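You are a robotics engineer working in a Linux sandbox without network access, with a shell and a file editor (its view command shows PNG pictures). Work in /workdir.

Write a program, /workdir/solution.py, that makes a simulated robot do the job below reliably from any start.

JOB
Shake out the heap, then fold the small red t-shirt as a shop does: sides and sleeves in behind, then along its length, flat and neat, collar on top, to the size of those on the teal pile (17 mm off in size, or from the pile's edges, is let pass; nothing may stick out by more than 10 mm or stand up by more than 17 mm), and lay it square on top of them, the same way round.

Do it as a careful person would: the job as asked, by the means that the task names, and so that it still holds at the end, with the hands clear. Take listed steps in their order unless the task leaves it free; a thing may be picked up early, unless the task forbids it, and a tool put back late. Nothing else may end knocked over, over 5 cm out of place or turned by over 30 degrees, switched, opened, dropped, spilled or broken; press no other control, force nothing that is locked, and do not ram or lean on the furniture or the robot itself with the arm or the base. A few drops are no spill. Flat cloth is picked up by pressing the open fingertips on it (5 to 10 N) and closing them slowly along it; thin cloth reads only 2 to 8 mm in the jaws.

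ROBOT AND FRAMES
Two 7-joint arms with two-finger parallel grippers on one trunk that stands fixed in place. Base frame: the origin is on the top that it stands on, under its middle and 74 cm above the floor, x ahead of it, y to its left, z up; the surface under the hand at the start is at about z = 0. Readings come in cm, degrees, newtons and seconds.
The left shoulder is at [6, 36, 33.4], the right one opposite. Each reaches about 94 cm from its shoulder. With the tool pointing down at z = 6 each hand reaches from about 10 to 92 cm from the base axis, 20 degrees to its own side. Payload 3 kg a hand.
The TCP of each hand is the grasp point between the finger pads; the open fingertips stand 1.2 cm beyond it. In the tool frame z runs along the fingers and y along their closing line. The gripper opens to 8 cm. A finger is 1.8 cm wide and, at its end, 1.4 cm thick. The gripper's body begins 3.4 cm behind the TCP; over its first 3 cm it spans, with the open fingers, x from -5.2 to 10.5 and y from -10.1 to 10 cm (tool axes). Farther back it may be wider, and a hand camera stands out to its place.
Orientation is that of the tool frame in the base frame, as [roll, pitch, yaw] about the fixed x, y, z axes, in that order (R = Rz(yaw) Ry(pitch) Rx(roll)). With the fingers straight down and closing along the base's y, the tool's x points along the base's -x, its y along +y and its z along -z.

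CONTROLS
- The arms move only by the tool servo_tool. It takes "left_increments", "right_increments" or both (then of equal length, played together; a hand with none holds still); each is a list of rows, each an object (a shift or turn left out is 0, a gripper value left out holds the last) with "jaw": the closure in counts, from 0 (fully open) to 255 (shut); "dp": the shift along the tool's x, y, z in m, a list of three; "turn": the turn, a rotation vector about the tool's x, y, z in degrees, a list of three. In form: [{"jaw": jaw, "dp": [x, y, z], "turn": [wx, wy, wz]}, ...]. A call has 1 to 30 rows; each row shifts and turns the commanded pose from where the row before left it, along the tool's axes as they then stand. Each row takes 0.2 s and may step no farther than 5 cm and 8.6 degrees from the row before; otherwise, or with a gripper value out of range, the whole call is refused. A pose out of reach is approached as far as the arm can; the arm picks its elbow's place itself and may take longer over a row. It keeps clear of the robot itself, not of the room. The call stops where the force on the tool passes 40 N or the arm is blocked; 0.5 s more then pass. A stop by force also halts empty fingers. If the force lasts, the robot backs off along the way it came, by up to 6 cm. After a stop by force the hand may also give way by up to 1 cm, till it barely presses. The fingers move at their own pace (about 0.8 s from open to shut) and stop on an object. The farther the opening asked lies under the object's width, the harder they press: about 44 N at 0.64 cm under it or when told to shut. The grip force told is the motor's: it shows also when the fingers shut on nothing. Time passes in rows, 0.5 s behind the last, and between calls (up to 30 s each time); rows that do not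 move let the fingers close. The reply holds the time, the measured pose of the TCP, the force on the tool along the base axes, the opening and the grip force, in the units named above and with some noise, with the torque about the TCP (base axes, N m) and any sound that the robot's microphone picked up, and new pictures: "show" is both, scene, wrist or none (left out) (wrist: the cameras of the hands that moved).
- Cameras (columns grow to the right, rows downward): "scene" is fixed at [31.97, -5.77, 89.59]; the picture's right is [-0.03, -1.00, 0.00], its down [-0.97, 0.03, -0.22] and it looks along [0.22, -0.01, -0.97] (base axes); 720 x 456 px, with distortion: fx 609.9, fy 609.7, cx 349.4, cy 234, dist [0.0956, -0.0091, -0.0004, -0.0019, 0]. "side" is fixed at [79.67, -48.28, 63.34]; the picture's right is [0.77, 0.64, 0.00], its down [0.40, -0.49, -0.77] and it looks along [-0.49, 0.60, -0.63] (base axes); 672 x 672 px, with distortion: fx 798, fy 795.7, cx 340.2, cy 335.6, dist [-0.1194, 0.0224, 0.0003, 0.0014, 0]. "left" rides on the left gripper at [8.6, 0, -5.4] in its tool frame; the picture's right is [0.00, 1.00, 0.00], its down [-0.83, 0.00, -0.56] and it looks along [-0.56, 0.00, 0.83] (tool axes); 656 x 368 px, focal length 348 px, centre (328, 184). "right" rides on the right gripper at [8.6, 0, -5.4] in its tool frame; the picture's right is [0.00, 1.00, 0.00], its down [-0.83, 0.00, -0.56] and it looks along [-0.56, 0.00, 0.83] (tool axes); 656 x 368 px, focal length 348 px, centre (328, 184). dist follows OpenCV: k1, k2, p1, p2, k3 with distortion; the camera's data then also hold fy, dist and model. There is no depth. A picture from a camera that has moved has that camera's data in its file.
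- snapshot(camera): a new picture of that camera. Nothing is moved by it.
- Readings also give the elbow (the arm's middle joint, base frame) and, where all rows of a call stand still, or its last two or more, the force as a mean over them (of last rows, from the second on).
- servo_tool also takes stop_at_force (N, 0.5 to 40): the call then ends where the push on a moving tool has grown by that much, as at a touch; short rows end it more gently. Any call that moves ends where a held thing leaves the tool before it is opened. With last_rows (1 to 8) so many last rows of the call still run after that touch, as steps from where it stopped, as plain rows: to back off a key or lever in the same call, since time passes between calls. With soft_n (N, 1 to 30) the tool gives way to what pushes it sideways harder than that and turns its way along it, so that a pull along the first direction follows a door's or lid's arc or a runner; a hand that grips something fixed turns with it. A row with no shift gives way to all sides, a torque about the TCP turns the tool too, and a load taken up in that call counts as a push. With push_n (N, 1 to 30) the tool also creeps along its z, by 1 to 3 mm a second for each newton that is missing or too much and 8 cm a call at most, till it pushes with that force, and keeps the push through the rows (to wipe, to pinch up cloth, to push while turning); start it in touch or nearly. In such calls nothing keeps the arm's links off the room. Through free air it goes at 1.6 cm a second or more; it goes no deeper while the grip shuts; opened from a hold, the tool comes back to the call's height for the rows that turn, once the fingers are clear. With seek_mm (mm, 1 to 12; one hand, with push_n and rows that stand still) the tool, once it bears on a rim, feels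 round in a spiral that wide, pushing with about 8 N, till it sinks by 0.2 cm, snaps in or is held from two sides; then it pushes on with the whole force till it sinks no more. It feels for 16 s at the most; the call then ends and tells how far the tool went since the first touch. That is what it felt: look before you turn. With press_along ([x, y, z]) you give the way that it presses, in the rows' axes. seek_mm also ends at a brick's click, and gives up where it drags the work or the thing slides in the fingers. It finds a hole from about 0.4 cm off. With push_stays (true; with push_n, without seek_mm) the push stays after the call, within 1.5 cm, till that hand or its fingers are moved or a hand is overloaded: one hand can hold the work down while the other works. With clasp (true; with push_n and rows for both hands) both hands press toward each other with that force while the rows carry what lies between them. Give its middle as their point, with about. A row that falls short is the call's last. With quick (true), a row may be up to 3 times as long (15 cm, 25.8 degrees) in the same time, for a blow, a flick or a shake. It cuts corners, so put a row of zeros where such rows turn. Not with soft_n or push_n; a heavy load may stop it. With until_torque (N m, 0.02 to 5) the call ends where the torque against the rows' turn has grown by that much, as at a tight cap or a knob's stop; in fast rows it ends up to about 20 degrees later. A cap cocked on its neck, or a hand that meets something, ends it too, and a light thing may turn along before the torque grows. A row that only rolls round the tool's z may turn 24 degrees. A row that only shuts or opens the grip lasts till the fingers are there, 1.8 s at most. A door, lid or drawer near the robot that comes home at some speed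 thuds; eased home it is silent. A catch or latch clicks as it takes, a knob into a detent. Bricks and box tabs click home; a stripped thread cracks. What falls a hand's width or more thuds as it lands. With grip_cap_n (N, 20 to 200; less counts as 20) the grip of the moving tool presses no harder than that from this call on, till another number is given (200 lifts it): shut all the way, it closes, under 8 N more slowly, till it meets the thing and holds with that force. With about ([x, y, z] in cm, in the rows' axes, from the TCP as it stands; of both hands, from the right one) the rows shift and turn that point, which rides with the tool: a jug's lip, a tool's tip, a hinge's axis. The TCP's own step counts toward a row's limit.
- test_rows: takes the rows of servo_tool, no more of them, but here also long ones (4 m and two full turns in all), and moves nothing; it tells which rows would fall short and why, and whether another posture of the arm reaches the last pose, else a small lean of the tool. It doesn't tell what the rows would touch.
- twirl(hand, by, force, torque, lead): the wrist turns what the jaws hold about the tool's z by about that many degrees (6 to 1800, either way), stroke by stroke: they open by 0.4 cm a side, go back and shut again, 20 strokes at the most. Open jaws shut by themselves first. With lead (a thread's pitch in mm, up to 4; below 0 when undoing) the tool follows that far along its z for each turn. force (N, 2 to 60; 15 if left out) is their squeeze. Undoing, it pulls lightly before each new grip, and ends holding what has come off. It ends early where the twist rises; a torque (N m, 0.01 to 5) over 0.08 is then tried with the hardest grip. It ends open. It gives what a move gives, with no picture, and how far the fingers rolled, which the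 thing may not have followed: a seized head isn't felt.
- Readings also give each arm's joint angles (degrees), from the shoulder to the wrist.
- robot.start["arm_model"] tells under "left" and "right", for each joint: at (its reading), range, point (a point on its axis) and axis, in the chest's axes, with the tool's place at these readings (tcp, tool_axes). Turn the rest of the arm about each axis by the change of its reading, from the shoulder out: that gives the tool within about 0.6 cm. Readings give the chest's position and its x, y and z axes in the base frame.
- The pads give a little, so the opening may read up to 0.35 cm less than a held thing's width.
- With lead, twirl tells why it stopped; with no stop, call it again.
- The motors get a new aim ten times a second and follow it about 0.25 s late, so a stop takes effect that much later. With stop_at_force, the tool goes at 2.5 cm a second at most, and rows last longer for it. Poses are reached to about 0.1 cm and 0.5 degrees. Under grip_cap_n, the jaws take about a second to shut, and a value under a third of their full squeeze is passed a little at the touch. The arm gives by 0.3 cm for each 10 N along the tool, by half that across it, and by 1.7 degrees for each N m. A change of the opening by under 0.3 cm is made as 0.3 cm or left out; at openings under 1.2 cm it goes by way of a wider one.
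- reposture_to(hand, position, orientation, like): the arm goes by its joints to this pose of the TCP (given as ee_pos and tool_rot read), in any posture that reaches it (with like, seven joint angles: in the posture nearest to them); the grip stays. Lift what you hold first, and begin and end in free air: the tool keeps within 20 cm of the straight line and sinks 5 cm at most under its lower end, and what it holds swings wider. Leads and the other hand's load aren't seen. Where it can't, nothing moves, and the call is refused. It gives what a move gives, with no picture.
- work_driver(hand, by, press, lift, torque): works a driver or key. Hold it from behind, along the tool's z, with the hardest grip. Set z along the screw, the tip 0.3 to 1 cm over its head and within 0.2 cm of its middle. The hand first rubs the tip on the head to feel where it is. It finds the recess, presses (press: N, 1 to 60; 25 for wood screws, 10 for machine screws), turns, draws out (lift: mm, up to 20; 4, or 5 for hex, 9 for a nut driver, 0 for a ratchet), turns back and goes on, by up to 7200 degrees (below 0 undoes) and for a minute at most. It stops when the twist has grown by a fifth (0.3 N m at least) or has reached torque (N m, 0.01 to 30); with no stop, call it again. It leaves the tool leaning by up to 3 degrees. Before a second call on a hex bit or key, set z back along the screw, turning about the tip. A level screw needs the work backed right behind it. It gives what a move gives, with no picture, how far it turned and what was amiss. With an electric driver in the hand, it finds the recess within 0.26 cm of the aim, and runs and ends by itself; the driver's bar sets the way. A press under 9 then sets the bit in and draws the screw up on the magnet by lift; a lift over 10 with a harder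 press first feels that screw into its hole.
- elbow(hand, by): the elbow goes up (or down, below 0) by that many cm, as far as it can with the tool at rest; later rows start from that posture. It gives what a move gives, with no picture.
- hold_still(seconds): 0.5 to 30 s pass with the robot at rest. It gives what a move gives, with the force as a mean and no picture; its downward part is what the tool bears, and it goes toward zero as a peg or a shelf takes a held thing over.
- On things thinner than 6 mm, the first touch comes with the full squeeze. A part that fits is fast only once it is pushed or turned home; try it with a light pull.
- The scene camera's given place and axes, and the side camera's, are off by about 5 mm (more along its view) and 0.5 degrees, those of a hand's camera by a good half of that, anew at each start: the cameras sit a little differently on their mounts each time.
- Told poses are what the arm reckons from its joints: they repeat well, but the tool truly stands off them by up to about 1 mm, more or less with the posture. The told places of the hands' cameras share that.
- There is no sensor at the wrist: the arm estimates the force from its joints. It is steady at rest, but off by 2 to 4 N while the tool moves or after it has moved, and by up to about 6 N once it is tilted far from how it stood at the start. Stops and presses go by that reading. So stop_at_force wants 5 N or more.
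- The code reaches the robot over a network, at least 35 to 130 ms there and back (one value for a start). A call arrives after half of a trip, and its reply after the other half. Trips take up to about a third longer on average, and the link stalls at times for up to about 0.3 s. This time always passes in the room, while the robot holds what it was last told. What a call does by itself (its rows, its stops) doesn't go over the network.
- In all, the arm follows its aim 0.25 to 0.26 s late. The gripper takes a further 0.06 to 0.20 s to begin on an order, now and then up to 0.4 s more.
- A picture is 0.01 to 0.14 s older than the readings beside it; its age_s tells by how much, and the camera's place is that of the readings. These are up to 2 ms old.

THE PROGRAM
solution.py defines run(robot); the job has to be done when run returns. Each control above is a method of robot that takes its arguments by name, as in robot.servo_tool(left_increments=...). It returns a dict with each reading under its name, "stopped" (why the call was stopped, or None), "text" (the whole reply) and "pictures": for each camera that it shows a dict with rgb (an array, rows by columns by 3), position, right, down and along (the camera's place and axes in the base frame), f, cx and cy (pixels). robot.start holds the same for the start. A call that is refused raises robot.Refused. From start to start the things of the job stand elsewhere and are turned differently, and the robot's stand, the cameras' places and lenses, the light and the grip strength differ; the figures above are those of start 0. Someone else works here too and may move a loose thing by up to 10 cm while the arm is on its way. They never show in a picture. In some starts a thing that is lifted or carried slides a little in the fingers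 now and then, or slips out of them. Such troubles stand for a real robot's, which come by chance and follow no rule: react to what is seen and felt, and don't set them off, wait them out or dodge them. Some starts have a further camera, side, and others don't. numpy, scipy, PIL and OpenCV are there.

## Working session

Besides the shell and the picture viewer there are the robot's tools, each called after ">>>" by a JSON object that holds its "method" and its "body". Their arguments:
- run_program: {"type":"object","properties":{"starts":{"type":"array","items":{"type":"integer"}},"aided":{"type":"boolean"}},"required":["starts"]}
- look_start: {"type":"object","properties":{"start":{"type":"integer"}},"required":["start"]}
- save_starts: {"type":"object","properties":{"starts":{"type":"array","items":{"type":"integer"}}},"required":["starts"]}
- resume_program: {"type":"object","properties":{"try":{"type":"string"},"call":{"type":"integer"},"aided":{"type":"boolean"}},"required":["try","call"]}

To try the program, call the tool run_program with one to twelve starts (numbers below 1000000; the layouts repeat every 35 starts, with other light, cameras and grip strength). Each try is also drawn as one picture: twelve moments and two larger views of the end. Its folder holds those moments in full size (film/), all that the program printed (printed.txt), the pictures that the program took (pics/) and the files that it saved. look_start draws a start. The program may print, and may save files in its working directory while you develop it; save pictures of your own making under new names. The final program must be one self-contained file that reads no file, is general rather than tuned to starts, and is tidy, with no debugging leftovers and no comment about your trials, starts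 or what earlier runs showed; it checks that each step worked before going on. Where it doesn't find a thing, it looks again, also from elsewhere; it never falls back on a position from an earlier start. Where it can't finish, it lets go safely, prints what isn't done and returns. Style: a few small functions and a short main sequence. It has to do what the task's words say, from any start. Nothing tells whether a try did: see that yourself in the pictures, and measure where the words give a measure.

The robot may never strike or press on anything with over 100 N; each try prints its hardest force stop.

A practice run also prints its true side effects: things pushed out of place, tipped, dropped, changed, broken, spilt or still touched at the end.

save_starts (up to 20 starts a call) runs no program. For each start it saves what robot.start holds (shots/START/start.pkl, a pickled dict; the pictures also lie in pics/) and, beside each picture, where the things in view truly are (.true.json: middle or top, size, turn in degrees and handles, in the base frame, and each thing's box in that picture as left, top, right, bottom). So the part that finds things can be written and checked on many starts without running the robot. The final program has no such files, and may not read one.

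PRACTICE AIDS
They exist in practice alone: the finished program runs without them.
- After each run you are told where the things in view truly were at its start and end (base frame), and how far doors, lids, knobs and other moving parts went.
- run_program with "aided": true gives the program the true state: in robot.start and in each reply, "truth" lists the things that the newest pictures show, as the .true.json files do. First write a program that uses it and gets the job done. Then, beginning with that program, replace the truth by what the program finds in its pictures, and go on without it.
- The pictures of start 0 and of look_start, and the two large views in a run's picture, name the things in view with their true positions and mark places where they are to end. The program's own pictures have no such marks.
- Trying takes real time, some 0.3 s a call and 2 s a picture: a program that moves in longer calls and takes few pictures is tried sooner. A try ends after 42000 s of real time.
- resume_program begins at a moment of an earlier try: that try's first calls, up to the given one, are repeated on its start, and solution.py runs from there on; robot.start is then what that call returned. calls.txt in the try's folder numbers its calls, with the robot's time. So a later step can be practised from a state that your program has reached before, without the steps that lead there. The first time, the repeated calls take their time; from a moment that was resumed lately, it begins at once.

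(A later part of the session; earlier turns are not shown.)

```bash
cd /workdir && cat src/d_seeing.py
```

```text
# ---------------------------------------------------------------- finding things

Box = namedtuple("Box", "frame width length")  # the frame's origin is the middle
Room = namedtuple("Room", "table free_depth air_depth pile_depth pile_top")
EMPTY_ROOM = Room(None, None, np.full(MAP_XY.shape[:2], 99.0), np.full(MAP_XY.shape[:2], -99.0), 0.0)
PILE_TOP = 4.2  # a tray and two folded shirts

# Half the outline of a flat t-shirt of this cut, from the hem's middle round to the neck.
HEM_CORNER, ARMPIT, CUFF_LOW, CUFF_HIGH, SHOULDER, NECK_SIDE, NECK = HALF_SHIRT = np.array(
    [(15.9, 0), (15.9, 23.8), (20, 25), (24, 33), (14, 39.1), (5.2, 42.5), (0, 41.5)])
MIRROR = np.array([-1, 1])
SHIRT = trace(np.vstack([HALF_SHIRT, HALF_SHIRT[::-1] * MIRROR, HEM_CORNER]))
BODY = SHIRT[(SHIRT[:, 1] < ARMPIT[1] - 2) | (np.abs(SHIRT[:, 0]) < SHOULDER[0] - 1)]


def survey(rig, room):
    """Pictures of the whole table from both hands."""
    pictures = []
    for tilt in (0, -23, -45):
        rig.jump(poses(np.array([[42, 20], [42, -20]]), 47, 0, np.array([tilt, 0])), room)
        pictures += [rig.picture(hand) for hand in BOTH]
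    return pictures


def opposite_views(rig, room, target, angle, distance, slant):
    """Two pictures of a point [x, y, z] by one hand, slanting in from opposite sides, best along the angle."""
    paths, bonus = [], []
    for hand in BOTH:
        for off in (0, 20, -20, 45, -45, 90):
            yaws = wrap(angle + off, middle_yaw(hand, target[:2]) - 90, 180) + np.array([0, 180])
            pose = poses(target, target[2] + distance * np.cos(np.radians(slant)), yaws, (slant - 26) * direction(yaws))
            pose[:, :2] -= distance * np.sin(np.radians(slant)) * direction(yaws)
            pose[:, :3] -= CAMERA_PLACE @ tool_axes(pose)
            paths.append((hand, one_hand(hand, pose, room)))
            bonus.append(min(margins(paths[-1][1], room).min(), 3) - abs(off) / 45 - 0.01 * norm(target - SHOULDERS[hand]))
    hand, path = paths[np.argmax(bonus)]
    pictures = []
    for station in sorted(eased(path, room)[0] if max(bonus) < -2 else path, key=lambda s: abs(s - rig.station())[hand, 3]):
        rig.jump(station, room)
        pictures.append(balanced(rig.picture(hand), room.table))
    return pictures


def box_round(mask, angle):
    """The least rectangle round a mask, with its length nearest to the given angle."""
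    points = MAP_XY[mask]
    frames = [Frame(np.zeros(2), angle + turn) for turn in np.arange(-45, 45, 0.5)]
    ends = np.array([np.percentile(frame.local(points[::3]), (0.5, 99.5), axis=0) for frame in frames])
    frame = frames[np.argmin(np.diff(ends, axis=1).prod(-1))]
    low, high = np.percentile(frame.local(points), (0.05, 99.95), axis=0)
    return Box(Frame(frame.at((low + high) / 2), frame.angle), *(high - low + CELL))


def patch_in(pictures, test, z, where):
    return largest(opened(agreed(pictures, test, z) & where, 0.6))


def aligned(pictures, test, z, where):
    """Two opposite views, each moved half way to the other, which cancels the camera's mounting error."""
    masks = [patch_in([picture], test, z, where).astype(np.float32) for picture in pictures]
    both = np.logical_and(*(sample(picture, MAP_XY, z)[1] for picture in pictures)) & where
    first, second = (np.where(both, 2 * mask - 1, 0).astype(np.float32) for mask in masks)
    match = cv2.matchTemplate(np.pad(first, 12), second * (depth_in(both) > 12 * CELL), cv2.TM_CCORR)
    shift = np.r_[CELL * (np.array(np.unravel_index(match.argmax(), match.shape)) - 12), 0]
    return [dict(picture, position=picture["position"] + k * shift) for picture, k in zip(pictures, (-0.5, 0.5))]


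def measure_pile(pictures, where):
    """The top shirt of the pile; its frame points to the collar, which is the end with the blunt corners."""
    mask = patch_in(pictures, is_teal, PILE_TOP, where)
    if not mask.any():
        raise Trouble("the pile is not in view")
    box = box_round(mask, 0)
    whole = patch_in(aligned(pictures, is_teal, PILE_TOP - 1, where), is_teal, PILE_TOP - 1, where)
    fills = []
    for angle in box.frame.angle + np.arange(0, 360, 90):
        end = box_round(whole, angle)
        strip = np.stack(np.meshgrid(np.linspace(-0.45, 0.45, 30) * end.width, end.length / 2 - np.linspace(0.2, 2.5, 12)), -1)
        fills.append((lookup(whole, end.frame.at(strip)).mean() + (end.width > end.length), angle, end))
    _, angle, end = min(fills)
    return Box(Frame(box.frame.origin, angle), end.width, end.length)


def room_round(table, pictures):
    """What is free on the table, given the pile on its tray and the robot's feet."""
    pile = patch_in(pictures, is_teal, 3.5, table)
    if pile.sum() * CELL ** 2 < 100:
        raise Trouble("the pile is not in view")
    pile_depth = depth_in(largest(pile, convex=True)) + 1.2
    feet = (norm(MAP_XY[..., None, :] - COLUMNS[:, :2]) - COLUMNS[:, 2]).min(-1)
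    air = np.maximum(depth_in(table) + 3, np.minimum(34 - np.abs(MAP_XY[..., 1]), 62 - MAP_XY[..., 0]))
    return Room(table, np.min([depth_in(table), -pile_depth - 2.5, feet - 4], 0), air, pile_depth, 5.0)


def red_patch(pictures, room, z=0.3):
    mask = patch_in(pictures, is_red, z, depth_in(room.table) > -0.5)
    if mask.sum() * CELL ** 2 < 80:
        raise Trouble("the red shirt is not in view")
    return mask


def corners_of(mask, reach):
    """The convex corners of a mask's outline, with how far the outline turns at each."""
    contour = max(cv2.findContours(mask.astype(np.uint8), cv2.RETR_EXTERNAL, cv2.CHAIN_APPROX_NONE)[0], key=len)
    points = MAP_XY[contour[:, 0, 1], contour[:, 0, 0]]
    points = trace(np.vstack([points, points[:1]]), 0.25)[:-1]
    count = int(reach / 0.25)
    turn = wrap(heading(np.roll(points, -count, 0) - points) - heading(points - np.roll(points, count, 0)))
    turn *= np.sign(turn.sum())
    peaks = (turn >= np.max([np.roll(turn, k) for k in range(-count, count + 1)], 0)) & (turn > 25)
    return points[peaks], turn[peaks]


def far_tips(mask):
    """Pairs of tips that stick out of a crumpled shirt, the sharpest and farthest apart first."""
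    tips, turn = corners_of(mask, 2.5)
    first, second = np.triu_indices(len(tips), 1)
    worth = norm(tips[first] - tips[second]) + 0.03 * np.minimum(turn[first], 90) + 0.03 * np.minimum(turn[second], 90)
    order = np.argsort(-worth)[:6]
    return np.stack([tips[first], tips[second]], 1)[order], worth[order]


def find_hem(mask):
    """The best match of two square corners a hem's width apart: its frame, its width and its misfit."""
    depth, (tips, _), found = depth_in(mask), corners_of(mask, 3), [(None, 0, np.inf)]
    for a in tips:
        for b in tips[np.abs(norm(tips - a) - 2 * HEM_CORNER[0] + 4) < 5.5]:
            frame, width = Frame((a + b) / 2, heading(a - b) - 90), norm(a - b)
            if lookup(depth, frame.at((0, 6))) > 0:
                rim = trace(np.array([(-1, 9), (-1, 0), (1, 0), (1, 9)]) * (width / 2, 1))
                misfit = [np.minimum(np.abs(lookup(depth, frame.at(line))), 3).mean() for line in (rim, SHIRT)]
                found.append((frame, width, misfit[0] + 0.2 * misfit[1] + 0.1 * abs(width - 2 * HEM_CORNER[0] + 2)))
    return min(found, key=lambda entry: entry[2])


def fitted(mask, frame, outline):
    """The frame, near the given one, in which an outline best follows the mask's edge."""
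    depth = depth_in(mask)

    def misfit(change):
        points = Frame(frame.origin + change[:2], frame.angle + 2 * change[2]).at(outline)
        return np.minimum(np.abs(lookup(depth, points)), 2).mean()

    best = minimize(misfit, np.zeros(3), method="Nelder-Mead", options=dict(initial_simplex=np.eye(4, 3) * 1.5, xatol=0.02))
    return Frame(frame.origin + best.x[:2], frame.angle + 2 * best.x[2])


def edge_of(mask, frame, start, way):
    """The last point of a mask on a line, in the frame's coordinates."""
    line = np.asarray(start, float) + np.arange(0, 45, 0.05)[:, None] * unit(way)
    return line[np.flatnonzero(np.r_[True, lookup(mask, frame.at(line))[1:]])[-1]]


def cuff_of(mask, frame, side):
    """The outermost point of a sleeve."""
    return max((edge_of(mask, frame, (0, v), (side, 0)) for v in range(29, 35)), key=lambda point: side * point[0])


def misfit_of(mask, frame, outline):
    """How far nine tenths of an outline lie from the mask's edge at the most."""
    return np.percentile(np.abs(lookup(depth_in(mask), frame.at(outline))), 90)


def centred(mask, frame, places):
    """The frame along the middle of a folded shirt, and the shirt's widths at the places v."""
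    edges = np.array([[edge_of(mask, frame, (0, v), (side, 0))[0] for side in SIDES] for v in places])
    slope, offset = np.polyfit(places, edges.mean(1), 1)
    return Frame(frame.at((offset, 0)), frame.angle + np.degrees(slope)), edges @ SIDES


def ends_of(mask, frame):
    """Where a mask begins and ends along the frame."""
    return np.percentile(frame.local(MAP_XY[mask])[:, 1], (0.05, 99.95))


def detail(picture, xy, z, fine, coarse):
    """The picture's fine pattern of light and dark on a grid of points."""
    brightness = np.log(sample(picture, xy, z)[0].sum(-1))
    return cv2.GaussianBlur(brightness, (0, 0), fine) - cv2.GaussianBlur(brightness, (0, 0), coarse)


def neckline_contrast(pictures, collar):
    """How clearly the deep arc of the front's neckline shows below the collar's tips."""
    step, scores = 0.06, []
    xy = collar.at(np.stack(np.meshgrid(np.arange(-7, 7, step), np.arange(-11, -2, step)), -1))
    u = np.arange(-4, 4, step)
    for picture in pictures:
        pattern = detail(picture, xy, 0.4, 1.5, 6)
        pattern = np.clip(pattern / pattern[:int(7 / step)].std(), -3, 3)
        scores.append(max(-pattern[((apex + 11 + bend * u ** 2) / step).astype(int), ((u + shift + 7) / step).astype(int)].mean()
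                          for apex in np.arange(-7.6, -5, 0.1) for bend in (0.08, 0.1, 0.12, 0.14)
                          for shift in np.arange(-1.5, 1.6, 0.25)))
    return np.mean(scores)


def relief(pictures, xy, heights):
    """For each point, the height at which two pictures match best; not a number where they match at none."""
    matches = []
    for z in heights:
        first, second = (detail(picture, xy, z, 0.8, 4) for picture in pictures)
        both, *each = (cv2.GaussianBlur(product, (0, 0), 5) for product in (first * second, first ** 2, second ** 2))
        matches.append(both / np.sqrt(each[0] * each[1] + 1e-12))
    return np.where(np.max(matches, 0) > 0.6, heights[np.argmax(matches, 0)], np.nan)


def close_look(rig, room, frame, middle, distance):
    """Two opposite pictures of the cloth that lies round [v, z] of the frame, and its mask."""
    v, z = middle
    pictures = opposite_views(rig, room, np.r_[frame.at((0, v)), z], frame.angle, distance, 18)
    pictures = aligned(pictures, is_red, z, room.table)
    return pictures, red_patch(pictures, room, z)


def look_at_pile(rig, room):
    middle, angle = MAP_XY[room.pile_depth > 0].mean(0), box_round(room.pile_depth > 0, 0).frame.angle
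    return measure_pile(opposite_views(rig, room, np.r_[middle, PILE_TOP], angle + 45, 46, 25), norm(MAP_XY - middle) < 26)
```

```bash
cd /workdir && cat src/e_plans.py
```

```text
# ---------------------------------------------------------------- the paths of each step
# The functions take a frame, or many at once, and give both ways of sharing the work between the hands.

HEM_INSET = 1.6  # how far from its corners the hem is held
HEM_HALF = HEM_CORNER[0] - HEM_INSET
GRIP_HALF = 6.3  # how far from its middle the folded shirt is held
LAY_DROP, PUT_DROP, PUT_ON, TAPER = 1.0, 3.2, 0, (0, 1)
Lay = namedtuple("Lay", "merit frame way next_way half length height")


def either_way(a, b, a_z, b_z, angle):
    """Paths with the left hand on a, and on b; a lies to the left of b, seen along the angle."""
    return np.stack([facing_hands(a, b, a_z, b_z, wrap(angle)), facing_hands(b, a, b_z, a_z, wrap(angle + 180))])


def paired(frame, a, b, turn=0):
    """Paths through two lines of [u, v, z]; a lies to the left of b, seen along the frame after the turn."""
    return either_way(frame.at(a[:, :2]), frame.at(b[:, :2]), a[:, 2], b[:, 2], frame.angle + turn)


def abreast(frame, half, v, z):
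    """Paths with the hands side by side, across the frame."""
    line = np.stack(np.broadcast_arrays(half, np.asarray(v, float), z), -1)
    return paired(frame, line, line * (-1, 1, 1))


def pick_paths(frame, half=HEM_HALF, v=2.2):
    return abreast(frame, half, (v, v + 4, v + 10), (0, 18, 40))


def lay_paths(frame, half, length, height):
    """Slanting down and backward, so that the cloth trails out along the frame."""
    return abreast(frame, half, 2.2 + length * np.array([1, 0.66, 0.33, 0.07, 0]),
                   LAY_DROP + (height - LAY_DROP) * np.array([1, 0.66, 0.33, 0.04, 0]))


def arcs(grips, creases, way, arch, thickness, count):
    """For each grip, the line of [u, v, z] that carries it over its crease, and one point for the way out."""
    turn = np.linspace(0, np.pi, count)[:, None]
    reach = ((creases - grips) @ way)[:, None, None]
    lines = np.concatenate([grips[:, None] + way * reach * (1 - np.cos(turn)), thickness + arch * reach * np.sin(turn)], -1)
    return np.concatenate([lines, lines[:, -1:] + np.r_[4 * np.asarray(way), 5]], 1)


def side_fold_paths(frame, side, grips, width, thickness, count=9):
    """The first grip is at the sleeve, the second at the hem, where the crease runs farther in."""
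    creases = side * np.array([[width / 2 + TAPER[0], 0], [width / 2 - TAPER[1], 0]])
    return paired(frame, *arcs(grips, creases, np.array([-side, 0]), 0.75, thickness, count), -90)


def stroke_paths(frame, side):
    """One hand strokes a sleeve from its seam to its cuff while the other waits over the hem."""
    sleeve = np.array([(12, 33, 8), (12, 33, 1), (23, 28, 1), (24, 28, 9)]) * (side, 1, 1)
    return paired(frame, sleeve, np.array([(13 * side, 3, 10)] * 4), -90)


def length_fold_paths(frame, grips, crease, count=9):
    return paired(frame, *arcs(grips, np.array([0, crease]), np.array([0, 1]), 0.6, 2.2, count))


def transfer_paths(fold, bite, length, pile):
    """Up from the packet's fold, and down on the pile the other way, which turns the packet over."""
    hang, target = length - bite, Frame(pile.frame.origin, pile.frame.angle + 180)
    return (abreast(fold, GRIP_HALF, bite + hang * np.array([0, 0.1, 0.5, 0.6]), (1, 5, 0.7 * hang, hang + 9)),
            abreast(target, GRIP_HALF, length / 2 - bite + PUT_ON - np.array([hang + 3, hang + 3, hang / 2 + 3, 3, 0]),
                    PILE_TOP + np.array([hang + 6, hang + 2, hang / 2 + 2, PUT_DROP + 0.6, PUT_DROP])))


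def merits_of(paths, room):
    return eased(paths, room)[1]


def spare_room(frames, outline, room):
    return reduce(np.minimum, (lookup(room.free_depth, frames.at([point]))[..., 0] for point in outline))


def frames_with_room(outline, room, most=600):
    """Frames spread over the table in which an outline lies on free wood and the hands come near its foot."""
    grid = np.stack(np.meshgrid(np.arange(10, 80, 2.5), np.arange(-60, 60, 2.5), np.arange(-180, 180, 10)), -1)
    grid = np.random.default_rng(0).permutation(grid.reshape(-1, 1, 3))
    spare = spare_room(Frame(grid[..., :2], grid[..., 2]), outline, room)
    grid = grid[spare >= min(1, np.sort(spare)[-150])]
    near = margins(abreast(Frame(grid[..., :2], grid[..., 2]), HEM_HALF, (2.2,), 0), room).max((0, 2))
    grid = grid[near >= min(-9, np.sort(near)[-50])][:most]
    return Frame(grid[..., :2], grid[..., 2])


def fold_merits(frames, pile, room):
    """How well the arms can fold a shirt that lies in these frames and take it to the pile."""
    crease = NECK_SIDE[1] - pile.length
    lift, put = transfer_paths(Frame(frames.at((0, crease)), frames.angle), 3, pile.length, pile)
    lift, put = merits_of(lift[..., ::3, :, :], room), merits_of(put, room)
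    steps = [length_fold_paths(frames, np.array([(GRIP_HALF, 2.4), (-GRIP_HALF, 2.4)]), crease, 2)]
    for side in SIDES:
        steps.append(side_fold_paths(frames, side, np.array([(22.5, 29.5), (14.5, 1.5)]) * (side, 1), pile.width, 1, 2))
    transfer = np.minimum(lift.T, put + max(1.5 - put.max(), 0)).max(-1)
    return np.min([transfer] + [merits_of(paths, room).max(0) for paths in steps], 0)


def best_lays(room, frames, spare, sequels, *extent):
    """The best frame for each way to lay the shirt and each way to go on, whose merits are in `sequels`."""
    laying, lays = merits_of(lay_paths(frames, *extent), room), []
    for way in BOTH:
        for next_way, sequel in sequels:
            merits = np.min([laying[way], sequel, spare], 0) + 0.1 * np.minimum(spare, 6)
            index = merits.argmax()
            lays.append(Lay(merits[index], Frame(frames.origin[index, 0], frames.angle[index, 0]), way, next_way, *extent))
    return lays


def lays_to_fold(pile, room):
    """Where the shirt can be laid flat by its hem and then be folded."""
    frames = frames_with_room(SHIRT[::3], room)
    spare = np.minimum(spare_room(frames, SHIRT, room) - 1, spare_room(frames, [(-15, 43), (15, 43), (0, 46)], room))
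    return best_lays(room, frames, spare, [(None, fold_merits(frames, pile, room))], HEM_HALF + 0.5, 45, 41)


def lays_to_regrip(room):
    """Where the hem can be put down to be taken up afresh."""
    outline = trace(np.array([(-16, 0), (16, 0), (18, 34), (-18, 34), (-16, 0)]), 4)
    frames = frames_with_room(outline, room, 1200)
    picks = list(enumerate(merits_of(pick_paths(frames), room)))
    return best_lays(room, frames, spare_room(frames, outline, room), picks, HEM_HALF + 0.5, 30, 34)


def lays_to_spread(room):
    """Where the shirt can be laid by its sleeves so that both hands then reach its hem."""
    outline = trace(np.array([(-21, 0), (21, 0), (15, 12), (15, 34), (-15, 34), (-15, 12), (-21, 0)]), 4)
    frames = frames_with_room(outline, room, 1200)
    picks = list(enumerate(merits_of(pick_paths(Frame(frames.at((0, 27)), frames.angle + 180)), room)))
    return best_lays(room, frames, spare_room(frames, outline, room), picks, 23, 36, 30)
```

```bash
cd /workdir && cat src/f_hands.py src/g_steps.py
```

```text
# ---------------------------------------------------------------- handling cloth

def approach(rig, room, station, opening):
    """Bring the empty hands down to a station from above."""
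    above, apart = moved(station, z=station[:, 2] + 15), station[:, :2] - station[::-1, :2]
    above[:, :2] += np.clip(30 - norm(apart), 0, 4)[:, None] * unit(apart)
    rig.jump(eased(above[None], room)[0][0], room)
    rig.go(moved(station, z=station[:, 2] + 3), station, opening=opening)


def pinch(rig, room, station, opening, toward, top=0.0, clear=1.0):
    """Press the open fingertips on the cloth and close them along it, so that they meet at the station.

    While they close, the hands shift by half the opening times `toward`: one finger then stands still.
    The full squeeze waits until they are off the table, against which it would wedge the cloth.
    """
    approach(rig, room, moved(station, -opening / 2 * toward, top + clear), opening)
    waits = int(2 + 2.5 * clear)
    shut = np.r_[np.zeros(waits), np.linspace(0, 1, 7)[1:], 1, 1, 1]
    here = rig.station()
    rig.play([moved(here, k * opening / 2 * toward) for k in shut], BOTH,
             {row: opening * (1 - shut[row]) for row in range(waits, waits + 6)}, push_n=7, grip_cap_n=22)
    here = rig.station()
    rig.go(moved(here, z=here[:, 2] + 0.8))
    rig.play([rig.station()], BOTH, {0: 0}, grip_cap_n=200)
    if not rig.holds():
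        raise Missed("the fingers did not get hold of the cloth")


def let_go(rig, way, sweep, opening=2.4):
    """Open the fingers the way that the cloth is to fall, sweep on to lay its edge over, and rise."""
    here = rig.station()
    steps = [(k * opening / 2, 0) for k in (0.33, 0.67, 1)]
    steps += [(opening / 2 + k * sweep, z) for k, z in ((0.3, 0), (0.65, 0), (1, 0.2), (1.3, 1.5), (1.3, 5), (1.3, 8))]
    rig.play([moved(here, shift * way, here[:, 2] + z) for shift, z in steps], BOTH,
             {row: opening * (row + 1) / 3 for row in range(3)})


def shake_and_lay(rig, room, lay, sweep):
    """Pull the hanging shirt taut between the hands, shake it, and lay it down."""
    half = min(norm(np.diff(rig.station()[:, :2], axis=0))[0] / 2, lay.half - 1)
    spots = [abreast(lay.frame, np.r_[half, [lay.half] * 3], v + np.array([0, 0, -5, 5]), 47)[lay.way]
             for v in lay.length * np.array([0.9, 0.65, 0.4])]
    slack, taut = best_of(spots, room, (0.4, 0.2, 0))[:2]
    rig.travel(slack, room, 47)
    rig.raise_elbows()
    rig.go(taut, step=0.5, stop_at_force=5)
    rig.check_hold()
    here = rig.station()
    flick = np.r_[5 * direction(lay.frame.angle), 2, 0, 0, 0]
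    half = norm(np.diff(here[:, :2], axis=0))[0] / 2 - (0.5 if rig.now["stopped"] else 0.1)
    here[:, :2] = here[:, :2].mean(0) + half * unit(here[:, :2] - here[:, :2].mean(0))
    rig.play([here + k * flick for k in (0, 1, -1, 1, -1, 0, 0, 0)], quick=True)
    rig.check_hold()
    rig.go(eased(lay_paths(lay.frame, half, lay.length, lay.height)[lay.way], room)[0], step=3.5)
    rig.check_hold()
    let_go(rig, -direction(lay.frame.angle), sweep, 4)


def spread_by_tips(rig, room, mask, lay):
    """Take the shirt by two far tips, which lets its hem fall free."""
    paths, bonus = [], []
    for (a, b), worth in zip(*far_tips(mask)):
        paths += list(pick_paths(Frame((a + b) / 2, heading(a - b) - 90), norm(a - b) / 2 - 1.6, 0))
        bonus += [2 * worth] * 2
    path = best_of(paths, room, np.array(bonus))
    pinch(rig, room, path[0], 3.5, np.array([0.1, 0]), clear=3)
    rig.go(path[1:])
    shake_and_lay(rig, room, lay, 0)


def lay_by_hem(rig, room, hem, path, way, lay):
    pinch(rig, room, path[0], 3.2, direction(hem.angle))
    rig.go(path[1:])
    shake_and_lay(rig, room, lay, HEM_SWEEP * (way != lay.way))


HEM_SWEEP, FOLD_SWEEP, THICK = 2, 2, 1.5


def fold_over(rig, room, path, way, opening):
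    """Pinch the cloth at the start of a path, carry it over and lay it down."""
    pinch(rig, room, path[0], opening, way)
    rig.go(path[1:-1], step=1.6)
    rig.check_hold()
    let_go(rig, way, FOLD_SWEEP)


def stroke(rig, room, paths):
    path = best_of(paths, room)
    approach(rig, room, path[0], 0)
    rig.go(path[1:], step=1.3)


def pat(rig, room, frame, half, places, z):
    """Press the cloth flat on both sides at the places v."""
    path = best_of(abreast(frame, np.repeat(half, 3), np.repeat(places, 3), z + np.tile((3.5, 0, 3.5), len(places))), room)
    approach(rig, room, path[0], 2)
    for down, up in zip(path[1::3], path[2::3]):
        rig.go(moved(down, z=z + 3.5), down, step=1.2)
        rig.go(up)


# ---------------------------------------------------------------- the steps of the job

Plans = namedtuple("Plans", "spread regrip fold")


def promise(lay, plans):
    """The merit of a lay together with the last one, which has to turn the shirt over so that its sleeves fall outward."""
    return min(lay.merit, plans.fold[1 - lay.next_way].merit) + 0.05 * lay.merit


def next_hem_lay(picks, face_down, plans):
    """The way to pick the hem and the lay to put it down; changing the way turns the shirt over."""
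    options = [(min(picks[1 - lay.way] + 1, lay.merit) + 0.6, 1 - lay.way, lay) for lay in plans.fold if not face_down]
    options += [(min(picks[way] + 1, promise(lay, plans)), way, lay) for lay in plans.regrip for way in BOTH
                if face_down in (None, way != lay.way)]
    return max(options, key=lambda option: option[0] + 0.01 * option[2].merit)[1:]


def lies_face_down(rig, room, frame, mask):
    collar = Frame(frame.at((0, ends_of(mask, frame)[1])), frame.angle)
    pictures = opposite_views(rig, room, np.r_[collar.at((0, -5)), 0], frame.angle, 32, 15)
    contrast = neckline_contrast(pictures, collar)
    note("neck", pictures, frame=tuple(collar), value=contrast)
    return facing_hook(frame, contrast < 1.2)


def look_at_spread(rig, room, frame):
    """The frame and mask of the shirt that was just laid, and the sides whose sleeves are not out; None if it is askew."""
    pictures, mask = close_look(rig, room, frame, (23, 0.3), 62)
    frame = fitted(mask, frame, BODY)
    spans = [side * cuff_of(mask, frame, side)[0] for side in SIDES]
    note("flat", pictures, mask=mask, frame=tuple(frame), value=(misfit_of(mask, frame, BODY), spans))
    return frame, mask, list(SIDES[np.less(spans, CUFF_HIGH[0] - 2)]) if misfit_of(mask, frame, BODY) < 1.2 else None


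def shake_out(rig, room, plans):
    """Shake the shirt and lay it until it lies flat and face down where it can be folded; returns its frame."""
    face_down = None
    for _ in range(ROUNDS):
        pictures = [balanced(picture, room.table) for picture in survey(rig, room)]
        mask = red_patch(pictures, room)
        hem, width, misfit = find_hem(mask)
        note("survey", pictures, mask=mask, value=(misfit, width))
        if misfit > 2:
            spread_by_tips(rig, room, mask, max(plans.spread, key=lambda lay: promise(lay, plans)))
            face_down = None
            continue
        paths, picks = eased(pick_paths(hem, width / 2 - HEM_INSET), room)
        way, lay = next_hem_lay(picks, face_down, plans)
        note("hem", None, value=(picks, way, lay.way, lay.next_way, lay.frame))
        lay_by_hem(rig, room, hem, paths[way], way, lay)
        if face_down is not None:
            face_down = face_down == (way == lay.way)
        if lay.next_way is None:
            frame, mask, short = look_at_spread(rig, room, lay.frame)
            if short is not None:
                face_down = lies_face_down(rig, room, frame, mask)
            for _ in range(2):
                if short and face_down:
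                    for side in short:
                        stroke(rig, room, stroke_paths(frame, side))
                    frame, mask, short = look_at_spread(rig, room, frame)
            if short is not None and face_down:
                return frame, mask
    raise Trouble("the shirt does not come to lie flat")


ROUNDS = 6


def fold_side(rig, room, frame, mask, side, width, bite):
    """Fold one side and its sleeve in over the back."""
    hem = edge_of(mask, frame, (side * 12, 10), (0, -1))[1]
    corner = edge_of(mask, frame, (0, hem + 2.5), (side, 0))
    grips = np.array([cuff_of(mask, frame, side) - (side * (bite + 0.6), 1), corner - (side * bite, 1.1)])
    thickness = THICK + np.array([0.6 * (side < 0), 0])  # the second sleeve comes to lie on the first
    path = best_of(side_fold_paths(frame, side, grips, width, thickness[:, None, None]), room)
    fold_over(rig, room, path, direction(frame.angle - 90 * side), bite + 1.2)


def fold_sides(rig, room, frame, mask, pile):
    for side in SIDES:
        fold_side(rig, room, frame, mask, side, pile.width, 2.2)
        pictures, mask = close_look(rig, room, frame, (21, 0.5), 60)
        edges = np.array([edge_of(mask, frame, (0, v), (side, 0))[0] for v in (4, 12, 20, 28, 36)])
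        note("side", pictures, mask=mask, frame=tuple(frame), value=edges)
        require(np.abs(side * edges - pile.width / 2).max() < 3.5, "a side is not folded in straight")
    return mask


def fold_length(rig, room, frame, mask, pile, bite=2.4):
    """Fold the hem up to the collar; returns the frame of the fold and the packet's length."""
    frame, widths = centred(mask, frame, np.arange(4, 38, 3))
    grips = np.array([edge_of(mask, frame, (side * GRIP_HALF, 10), (0, -1)) + (0, bite) for side in SIDES])
    crease = ends_of(mask, frame)[1] - pile.length
    path = best_of(length_fold_paths(frame, grips, crease - CREASE), room)
    fold_over(rig, room, path, direction(frame.angle), bite + 1.2)
    pictures, mask = close_look(rig, room, frame, (crease + pile.length / 2, 1.2), 42)
    frame, widths = centred(mask, frame, crease + np.linspace(0.15, 0.75, 7) * pile.length)
    start, end = ends_of(mask, frame)
    note("length", pictures, mask=mask, frame=tuple(frame), value=(widths, start - crease, end - start))
    require(max(abs(widths.max() - pile.width), abs(end - start - pile.length)) < 2.5, "the packet has the wrong size")
    return Frame(frame.at((0, start)), frame.angle), end - start


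CREASE = 1.3


def stack(rig, room, fold, length, pile, bite=3.0):
    """Take the packet by its fold and lay it on the pile, collar up."""
    (lift, lifting), (put, putting) = (eased(paths, room) for paths in transfer_paths(fold, bite, length, pile))
    way = np.minimum(lifting, putting).argmax()
    pinch(rig, room, lift[way, 0], bite + 1.5, direction(fold.angle), 1, 1.5)
    rig.go(lift[way, 1:], step=2.5)
    rig.travel(put[way, 0], room, length + 6, step=3)
    rig.check_hold()
    rig.go(put[way, 1:], step=1.6)
    rig.check_hold()
    let_go(rig, -direction(pile.frame.angle), 0, 3)


def check_stack(rig, room, pile):
    pictures, mask = close_look(rig, room, pile.frame, (0, PILE_TOP + 1.2), 42)
    ends = np.percentile(pile.frame.local(MAP_XY[mask]), (0.05, 99.95), axis=0)
    note("pile", pictures, mask=mask, frame=tuple(pile.frame), value=(ends - np.outer((-0.5, 0.5), pile[1:])).ravel())


def do_job(rig):
    pictures = survey(rig, EMPTY_ROOM)
    table = find_table(pictures)
    room = room_round(table, [balanced(picture, table) for picture in pictures])
    pile = look_at_pile(rig, room)
    plans = Plans(lays_to_spread(room), lays_to_regrip(room), lays_to_fold(pile, room))
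    plans = plan_hook(room, pile, plans)
    frame, mask = shake_out(rig, room, plans)
    mask = fold_sides(rig, room, frame, mask, pile)
    fold, length = fold_length(rig, room, frame, mask, pile)
    pile = look_at_pile(rig, room)
    stack(rig, room, fold, length, pile)
    check_stack(rig, room, pile)
    return room, pile
```

```bash
cd /workdir && cat dev/devlog.py dev/hooks.py dev/e19.py dev/build.sh dev/l.sh; cat dev/v.py dev/h.py dev/t9.py
```

```text
# ---- dev
import pickle, time
LOG = open('log.txt', 'w')
def log(*a): print(*a, file=LOG, flush=True)
np.set_printoptions(precision=2, suppress=True, linewidth=200)
class Spy:
    def __init__(s, robot): s.r = robot; s.start = robot.start; s.n = 0; s.truth = robot.start.get('truth') or []; s.Refused = robot.Refused; s.clock = 0; s.saved = 0; s.things = {}
    def __getattr__(s, name):
        def call(**kw):
            t = time.time(); s.n += 1
            try: r = getattr(s.r, name)(**kw)
            except s.Refused as e: log('REFUSED', s.n, name, kw.get('hand'), np.round(kw.get('position', 0), 1), e); raise
            for x in r.get('truth') or []:
                if 'red' in x['name']: s.things['red'] = x
            if 'left_ee_pos' in r and name != 'test_rows':
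                g = Rig(s); g.now = r; s.clock = r['clock']
                log(f"#{s.n} real {time.time()-t:.0f} clk {r['clock']}", *[f"{h[0]} {g.pose(i).round(1).tolist()} F{r[h+'_force']} g{r[h+'_finger_gap']}" for i, h in enumerate(NAMES)],
                    str(r['stopped'])[:60], [k for k in kw if 'incr' not in k], len(kw.get('left_increments') or kw.get('right_increments') or []), name[:5],
                    'J', *[np.rint(r[h + '_joint angles']).astype(int).tolist() for h in NAMES], 'E', *[np.rint(r[h + '_elbow']).astype(int).tolist() for h in NAMES])
            return r
        return call
def small(p): return dict(p, rgb=p['rgb'].astype(np.float16) if p['rgb'].dtype != np.uint8 else p['rgb'])
def save(rig, tag, pictures, **kw):
    s = rig.robot
    pickle.dump(dict(kw, tag=tag, n=s.n, clock=s.clock, truth=s.things.get('red'), pictures=[small(p) for p in pictures]), open(f'look{s.saved:02d}.pkl', 'wb')); s.saved += 1
    log('LOOK', s.saved - 1, tag, 'call', s.n, s.things.get('red'))
import os
def claim():
    for k in range(1000):
        try: os.mkdir(f'/workdir/dev/claims/{k}'); return k
        except FileExistsError: pass
def restore(run, look):
    r = pickle.load(open(f'/workdir/runs/{run}/room.pkl', 'rb')); pickle.dump(r, open('room.pkl', 'wb'))
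    d = pickle.load(open(f'/workdir/runs/{run}/look{look:02d}.pkl', 'rb'))
    return Room(*r['room']), Box(Frame(*r['pile'][0]), *r['pile'][1:]), Frame(*d['frame']), d.get('mask')
def which(rig, table):
    """the entry of table {(run, call): ...} whose logged pose equals the present one"""
    import re
    best = []
    for (run, call) in table:
        lines = [l for l in open(f'/workdir/runs/{run}/log.txt') if l.startswith('#') and int(l.split()[0][1:]) <= call]
        p = np.array([eval(x) for x in re.findall(r' [lr] (\[[^\]]*\])', lines[-1])])
        best.append((np.abs(p - rig.station())[:, :3].sum(), run, call))
    log('WHICH', sorted(best)); return min(best)[1:]
def looker(rig, room):
    def look(tag, frame, v, distance=55, z=0.3):
        pictures, mask = close_look(rig, room, frame, v, distance, z); save(rig, tag, pictures, mask=mask, frame=tuple(frame))
        t = rig.robot.things.get('red') or {}; print(tag, rig.robot.n, t.get('lies_open'), t.get('top_z'), end='; '); return mask
    return look
def run(robot):
    rig = Rig(Spy(robot))
    try: experiment(rig)
    except Trouble as e: print('TROUBLE', rig.robot.n, e); log('TROUBLE', e, rig.now['text'])
RIG = None
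def fmt(v):
    if isinstance(v, (list, tuple, np.ndarray)): return '[' + ' '.join(fmt(x) for x in v) + ']'
    return ('%.2f' % v).rstrip('0').rstrip('.') if isinstance(v, (float, np.floating)) else str(v)
def note(tag, pictures, value=None, **kw):
    if pictures: save(RIG, tag, pictures, value=value, **kw)
    log('NOTE', tag, RIG.robot.n, fmt(value), 'top', (RIG.robot.things.get('red') or {}).get('top_z') if pictures else '')
def truth_down(frame):
    c = frame.local(np.array(RIG.robot.things['red']['own_corners'])[:, :2]); return bool(c[0, 0] < c[1, 0])
def facing_hook(frame, said):
    if 'red' in RIG.robot.things and said != truth_down(frame): log('NOTE FACING WRONG'); return not said
    return said
def plan_hook(room, pile, plans):
    pickle.dump(dict(room=tuple(room), pile=(tuple(pile.frame), pile.width, pile.length)), open('room.pkl', 'wb'))
    log('PILE', fmt(pile)); log('PLAN', fmt([l[:4] for p in plans for l in p])); return plans
def experiment(rig):
    global RIG, PUT_DROP, TAPER
    RIG = rig; k = claim()
    TAPER = ((0, 1.0), (0.1, 1.8))[k % 2]; PATS = k // 2 % 2; PUT_DROP = (3.0, 3.8)[k // 4 % 2]
    log('NOTE PARAMS', TAPER, PATS, PUT_DROP)
    pictures = survey(rig, EMPTY_ROOM)
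    table = find_table(pictures)
    room = room_round(table, [balanced(picture, table) for picture in pictures])
    pile = look_at_pile(rig, room)
    plans = plan_hook(room, pile, Plans(lays_to_spread(room), lays_to_regrip(room), lays_to_fold(pile, room)))
    frame, mask = shake_out(rig, room, plans)
    mask = fold_sides(rig, room, frame, mask, pile)
    if PATS:
        frame = centred(mask, frame, np.arange(4, 38, 3))[0]; places = np.arange(3, 38, 5.5)
        pat(rig, room, frame, centred(mask, frame, places)[1] / 2 - 1.3, places, 1.0)
        pictures, mask = close_look(rig, room, frame, (21, 0.5), 60)
        note("sidepat", pictures, mask=mask, frame=tuple(frame), value=centred(mask, frame, places)[1])
    fold, length = fold_length(rig, room, frame, mask, pile)
    if PATS:
        places = np.arange(2, 19, 4)
        pat(rig, room, fold, [7] * len(places), places, 1.6)
        pictures, mask = close_look(rig, room, fold, (11, 1.2), 42)
        start, end = ends_of(mask, fold); fold, length = Frame(fold.at((0, start)), fold.angle), end - start
        note("lengthpat", pictures, mask=mask, frame=(fold.at((0, -20.5)), fold.angle), value=(start, length))
    pile = look_at_pile(rig, room)
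    stack(rig, room, fold, length, pile)
    check_stack(rig, room, pile)
    places = np.arange(-9, 8, 4)
    pat(rig, room, pile.frame, [7] * len(places), places, PILE_TOP + 1.5)
    check_stack(rig, room, pile)
cd /workdir; cat src/[a-z]_*.py dev/devlog.py dev/hooks.py ${1:-dev/exp.py} > solution.py; cd /tmp && python -c "exec(open('/workdir/solution.py').read())"
rm -rf /workdir/dev/claims; mkdir /workdir/dev/claims
#!/bin/sh
# l.sh RUN start from to [J]
awk -v a=$3 -v b=$4 '/^#/{n=substr($1,2)+0; if(n>=a&&n<=b)print}' /workdir/runs/$1_start$2/log.txt | sed -e 's/real [0-9]* //; s/, /,/g; s/\.0\([],]\)/\1/g; s/-0\([],]\)/0\1/g; s/None //; s/\[\] //' -e "s/\['hand','position','orientation','like'\] 0 //" | if [ -z "$5" ]; then sed 's/ J .*//'; else cat; fi
"""v.py RUN starts... [--tags a,b] : top views of saved looks in the shirt's frame"""
import pickle, sys, glob, cv2, numpy as np
exec(''.join(open(f).read() for f in sorted(glob.glob('/workdir/src/[a-z]_*.py'))))
np.set_printoptions(precision=1,suppress=True,linewidth=200)
def load(f):
    d=pickle.load(open(f,'rb'))
    for p in d['pictures']: p['rgb']=p['rgb'].astype(np.float32)
    return d
def top(d,S=7,u=(-28,28),v=(-8,46),z=0.3,which=None,mark=True):
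    fr=Frame(*d['frame']) if 'frame' in d else Frame(MAP_XY[d['mask']].mean(0)-(19,0),0)
    uv=np.stack(np.meshgrid(np.arange(u[1],u[0],-1/S),np.arange(v[1],v[0],-1/S)),-1); xy=fr.at(uv)
    im=np.zeros(xy.shape[:2]+(3,)); w=np.zeros(xy.shape[:2])-1e9
    for i,p in enumerate(d['pictures']):
        if which is not None and i!=which: continue
        c,seen=sample(p,xy,z); q=np.where(seen,-norm(xy-p['position'][:2])*(len(d['pictures'])>2)-i*0.01,-1e8); m=q>w; im[m]=c[m]; w[m]=q[m]
    im=np.clip(im*np.array([215,200,170]),0,255).astype(np.uint8)[:,:,::-1].copy()
    px=lambda q:(int((u[1]-q[0])*S),int((v[1]-q[1])*S))
    t=d['truth']
    if t and mark:
        for i,c in enumerate(t['own_corners']+[t['neck']]):
            cv2.circle(im,px(fr.local(np.array(c[:2]))),3,[(255,0,0),(255,255,0),(0,255,0),(0,255,255),(255,255,255)][i],-1)
    return im
def sheet(ims,n,out='/workdir/viz/a.jpg'):
    ims=ims+[ims[0]*0]*(-len(ims)%n)
    cv2.imwrite(out,np.vstack([np.hstack(ims[i:i+n]) for i in range(0,len(ims),n)]),[1,88])
if __name__=='__main__':
    a=[x for x in sys.argv[1:] if '=' not in x]; o=dict(x.split('=') for x in sys.argv[1:] if '=' in x)
    ims=[]
    for s in a[1:]:
        for f in sorted(glob.glob(f'/workdir/runs/{a[0]}_start{s}/look*.pkl')):
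            d=load(f)
            if 'tags' in o and not any(d['tag'].startswith(t) for t in o['tags'].split(',')): continue
            im=top(d,float(o.get('S',7)),eval(o.get('u','(-28,28)')),eval(o.get('v','(-8,46)')),float(o.get('z',0.3)),mark='nomark' not in o)
            cv2.putText(im,f"{s}/{f[-6:-4]} {d['tag']} {d['truth'] and d['truth']['lies_open']}",(3,14),0,0.5,(0,0,0),1); ims.append(im)
    sheet(ims,int(o.get('n',4)))
"""h.py RUN start/look ... : stereo height maps"""
exec(open('/workdir/dev/v.py').read().split("if __name__")[0])
def relief(pictures,xy,heights,win=9):
    sc=[]
    for z in heights:
        g=[]
        for p in pictures:
            c,seen=sample(p,xy,z); a=np.log(c.sum(-1)); a=cv2.GaussianBlur(a,(0,0),0.8)-cv2.GaussianBlur(a,(0,0),4); g.append(a)
        B=lambda x:cv2.GaussianBlur(x,(0,0),win/2)
        sc.append(B(g[0]*g[1])/np.sqrt(B(g[0]**2)*B(g[1]**2)+1e-10))
    sc=np.array(sc); return heights[sc.argmax(0)],sc.max(0)
def hmap(d,S,u,v,z0,z1=5):
    fr=Frame(*d['frame']); uv=np.stack(np.meshgrid(np.arange(u[1],u[0],-1/S),np.arange(v[1],v[0],-1/S)),-1)
    h,q=relief(d['pictures'][:2],fr.at(uv),np.arange(z0-1.5,z0+z1,0.08))
    im=cv2.applyColorMap(np.clip((h-z0+0.5)/5*255,0,255).astype(np.uint8),cv2.COLORMAP_TURBO); im[q<0.4]=128
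    for y in range(14,h.shape[0],28):
        for x in range(4,h.shape[1]-20,34):
            if q[y,x+10]>0.4: cv2.putText(im,'%.1f'%(h[y,x+10]-z0),(x,y+4),0,0.35,(0,0,0),1)
    return im
if __name__=='__main__':
    a=[x for x in sys.argv[1:] if '=' not in x]; o=dict(x.split('=') for x in sys.argv[1:] if '=' in x); ims=[]
    for s in a[1:]:
        st,k=s.split('/'); d=load(f'/workdir/runs/{a[0]}_start{st}/look{int(k):02d}.pkl'); u,v=eval(o.get('u','(-14,14)')),eval(o.get('v','(-6,24)')); z0=float(o.get('z',0))
        ims+=[top(d,12,u,v,z0+1,0,False),hmap(d,12,u,v,z0)]
    sheet(ims,int(o.get('n',4)))
exec(open('dev/t8.py').read())
for s in map(int,sys.argv[1:]):
    room,pile=room_of(s); t=time.time()
    F,R,S=lays_to_fold(pile,room),lays_to_regrip(room),lays_to_spread(room)
    put=merits_of(transfer_paths(pile.frame,3,22,pile)[1],room)
    print('%2d'%s,'%2.0fs'%(time.time()-t),' / '.join('%3.0f %3.0f %4.0f: %4.1f'%(*l.frame.origin,l.frame.angle,l.merit) for l in F),'| regrip',np.array([l.merit for l in R]),'spread',np.array([l.merit for l in S]),'put',put,flush=True)
```

```bash
cd /workdir && cat dev/fake.py; ls runs | tail -50; ls shots | tr '\n' ' '
```

```text
"""Kinematic stand-in that replays saved pictures: catches coding errors before a run."""
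import sys,pickle,os,numpy as np
from scipy.spatial.transform import Rotation
class Fake:
    class Refused(Exception): pass
    def __init__(s,k):
        s.start=pickle.load(open(f'/workdir/shots/{k}/start.pkl','rb')); s.d=pickle.load(open(f'/workdir/data/s{k}.pkl','rb')); s.start['truth']=s.d['start']
        s.now={k:v for k,v in s.start.items() if k!='pictures'}
    def servo_tool(s,**kw):
        r=dict(s.now); r['stopped']=None
        for h in ('left','right'):
            p=np.array(r[h+'_ee_pos'],float); R=Rotation.from_euler('xyz',r[h+'_tool_rot'],degrees=True); rows=kw.get(h+'_increments',[]); assert len(rows)<=30
            for row in rows:
                k=3 if kw.get('quick') else 1
                assert np.linalg.norm(row['dp'])<=0.05*k and np.linalg.norm(row['turn'])<=8.6*k,(row,np.linalg.norm(row['turn']))
                p=p+R.apply(row['dp'])*100; R=R*Rotation.from_rotvec(row['turn'],degrees=True)
                if 'jaw' in row: r[h+'_finger_gap']=max(8*(1-row['jaw']/255),0.3)
                if 'stop_at_force' in kw and p[2]<5.9 and p[1]>5 and len(kw)==2 and r[h+'_finger_gap']<1: r['stopped']='touch'; break
            r[h+'_ee_pos']=p.tolist(); r[h+'_tool_rot']=R.as_euler('xyz',degrees=True).tolist()
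        r['clock']=round(r['clock']+0.5+0.2*len(kw.get('left_increments') or kw.get('right_increments')),1); s.now=r; return r
    def reposture_to(s,hand,position,orientation,like):
        s.now=dict(s.now,stopped=None,**{hand+'_ee_pos':position,hand+'_tool_rot':orientation}); return s.now
    def elbow(s,hand,by): return s.now
    def hold_still(s,seconds): return s.now
    def snapshot(s,camera):
        p=np.array(s.now[camera+'_ee_pos']); R=Rotation.from_euler('xyz',s.now[camera+'_tool_rot'],degrees=True)
        c=p+R.apply([8.6,0,-5.4]); a=R.apply([-0.56,0,0.83])
        return dict(pictures={camera:min(s.d['views'],key=lambda v:np.linalg.norm(v['position']-c)+30*np.linalg.norm(v['along']-a))},truth=s.d['start'])
os.chdir('/tmp'); G={}; exec(compile(open('/workdir/solution.py').read(),'/workdir/solution.py','exec'),G)
if sys.argv[1]=='all':
    def L(f):
        d=pickle.load(open(f'/workdir/runs/{f}.pkl','rb'))
        for p in d['pictures']: p['rgb']=p['rgb'].astype(np.float32)
        return d
    sv=G['survey']; n=[0]
    def survey(rig,room):
        r=sv(rig,room); n[0]+=1
        return r if n[0]<3 else [dict(p,rgb=p['rgb']*np.float32([200,176,140])-4) for p in L('012_start11/look00')['pictures']]
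    G['survey']=survey; seq=iter(['012_start11/look01','016_start11/look01','016_start11/look03','016_start11/look04','016_start11/look05'])
    def close_look(*a):
        fr=sys._getframe(1); n=fr.f_code.co_name
        f={'look_at_spread':'012_start11/look01','fold_length':'016_start11/look04','check_stack':'016_start11/look05'}.get(n) or ('016_start11/look04' if a[4]<50 else '016_start11/look01' if fr.f_locals.get('side')==1 else '016_start11/look03')
        d=L(f); return d['pictures'],d['mask']
    G['close_look']=close_look; ov=G['opposite_views']
    G['opposite_views']=lambda rig,room,t,a,d,s: L('012_start11/look02')['pictures'] if d==32 else ov(rig,room,t,a,d,s)
    G['next_hem_lay']=lambda p,f,plans:(0,plans.fold[0]._replace(frame=G['Frame'](*L('012_start11/look01')['frame']))); G['facing_hook']=lambda f,s:s; sys.argv=['','11']
for k in sys.argv[1:]: G['run'](Fake(int(k))); print()
012_start17
012_start2
012_start21
012_start22
012_start28
012_start7
012_start8
012_start9
013_start11
014_start0
015_start11
016_start11
017_start0
017_start1
017_start16
017_start18
017_start24
017_start25
017_start29
017_start3
017_start30
017_start4
017_start5
017_start7
018_start16
019_start35
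019_start36
019_start37
019_start40
019_start42
019_start43
019_start46
019_start49
019_start52
019_start59
019_start61
019_start63
020_start0
021_start1
021_start106
021_start133
021_start141
021_start168
021_start176
021_start203
021_start28
021_start36
021_start63
021_start71
021_start98
0 1 10 11 12 13 14 15 16 17 18 19 2 20 21 22 23 24 25 26 27 28 29 3 30 31 32 33 34 4 5 6 7 8 9 
```

```bash
cd /workdir && grep NOTE runs/019_start61/log.txt | cut -c1-200; grep LOOK runs/019_start61/log.txt | tail -2; ls runs/019_start61 runs/019_start61/film; python dev/v.py 019 61 tags=flat,side,length,pile S=7 n=4; cat shots/0/pics/*scene*.true.json | head -80
```

```text
NOTE PARAMS (0, 1.0) 1 3.8
NOTE survey 29 [2.83 24.5] top 10.1
NOTE survey 54 [0.95 31.22] top 3.1
NOTE hem 54 [[-8.95 2.02] 1 0 None [[25 0] -40]] top 
NOTE flat 72 [0.73 [24.65 24.45]] top 1.9
NOTE neck 76 0.57 top 1.9
NOTE side 90 [8 8.35 8.5 8.7 8.95] top 2.2
NOTE side 104 [-8.35 -8.5 -8.55 -8.6 -8.95] top 2.9
NOTE sidepat 127 [16.55 16.9 17.15 17.45 17.55 17.8 18.05] top 2.8
NOTE length 141 [[17.95 17.8 17.65 17.65 17.85 17.9 17.5] 0.01 21.72] top 4.0
NOTE lengthpat 160 [-0.26 22.07] top 3.7
NOTE pile 180 [-2.09 -0.76 0.7 1.43] top 8.6
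NOTE pile 199 [-2.16 -1.07 0.78 1.56] top 7.6
LOOK 9 pile call 180 {'name': 'small red t-shirt', 'centre': [58.5, 22.7, 6.0], 'corners': [[44.7, 29.5, 4.2], [49.5, 10.2, 5.5], [70.2, 16.8, 6.3], [65.7, 33.1, 6.7]], 'top_z': 8.6, 'own_corners': [[54.5, 15.5, 5.9], [50.3, 27.9, 5.8], [52.7, 18.1, 5.4], [53.0, 25.0, 5.4]], 'lies_open': 0.32, 'neck': [45.6, 19.4, 4.1]}
LOOK 10 pile call 199 {'name': 'small red t-shirt', 'centre': [58.6, 22.7, 5.8], 'corners': [[44.6, 29.4, 4.3], [49.6, 10.2, 5.5], [70.8, 16.7, 6.7], [66.3, 33.3, 5.6]], 'top_z': 7.6, 'own_corners': [[54.5, 15.6, 5.7], [50.2, 27.9, 5.3], [52.7, 18.1, 5.3], [52.9, 24.9, 5.2]], 'lies_open': 0.33, 'neck': [45.8, 19.4, 4.3]}
runs/019_start61:
calls.txt
film
film.png
log.txt
look00.pkl
look01.pkl
look02.pkl
look03.pkl
look04.pkl
look05.pkl
look06.pkl
look07.pkl
look08.pkl
look09.pkl
look10.pkl
pics
printed.txt
room.pkl
solution.py

runs/019_start61/film:
00_0s.png
01_22s.png
02_54s.png
03_76s.png
04_96s.png
05_127s.png
06_152s.png
07_196s.png
08_238s.png
09_300s.png
10_354s.png
11_431s.png
{"time_s": 0.0, "things": [{"name": "small red t-shirt", "centre": [55.9, -9.7, 3.1], "corners": [[47.3, -15.7, 0.5], [65.7, -17.5, 1.9], [64.8, -7.6, 7.4], [48.8, 0.8, 0.2]], "top_z": 10.1, "own_corners": [[59.1, -8.6, 0.8], [56.6, -7.9, 0.1], [50.1, -1.1, 0.1], [58.6, -19.7, 0.2]], "lies_open": 0.21, "neck": [51.5, -11.4, 0.2], "box": [300, 139, 440, 277]}, {"name": "folded teal t-shirt", "centre": [54.7, 26.7, 3.6], "size": [18.9, 22.9, 2.1], "yaw": 68.0, "tilt": 0, "foot_top_z": [2.6, 4.7], "box": [108, 178, 198, 308]}, {"name": "folded teal t-shirt", "centre": [53.8, 26.4, 1.5], "size": [18.9, 22.9, 2.1], "yaw": 65.0, "tilt": 0, "foot_top_z": [0.3, 2.7], "box": [105, 183, 205, 314]}, {"name": "t-shirt tray", "centre": [54.1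, 26.5, 0.5], "size": [24.0, 27.0, 0.9], "yaw": 66.0, "tilt": 0, "foot_top_z": [0.0, 0.9], "box": [77, 168, 236, 348]}]}
```

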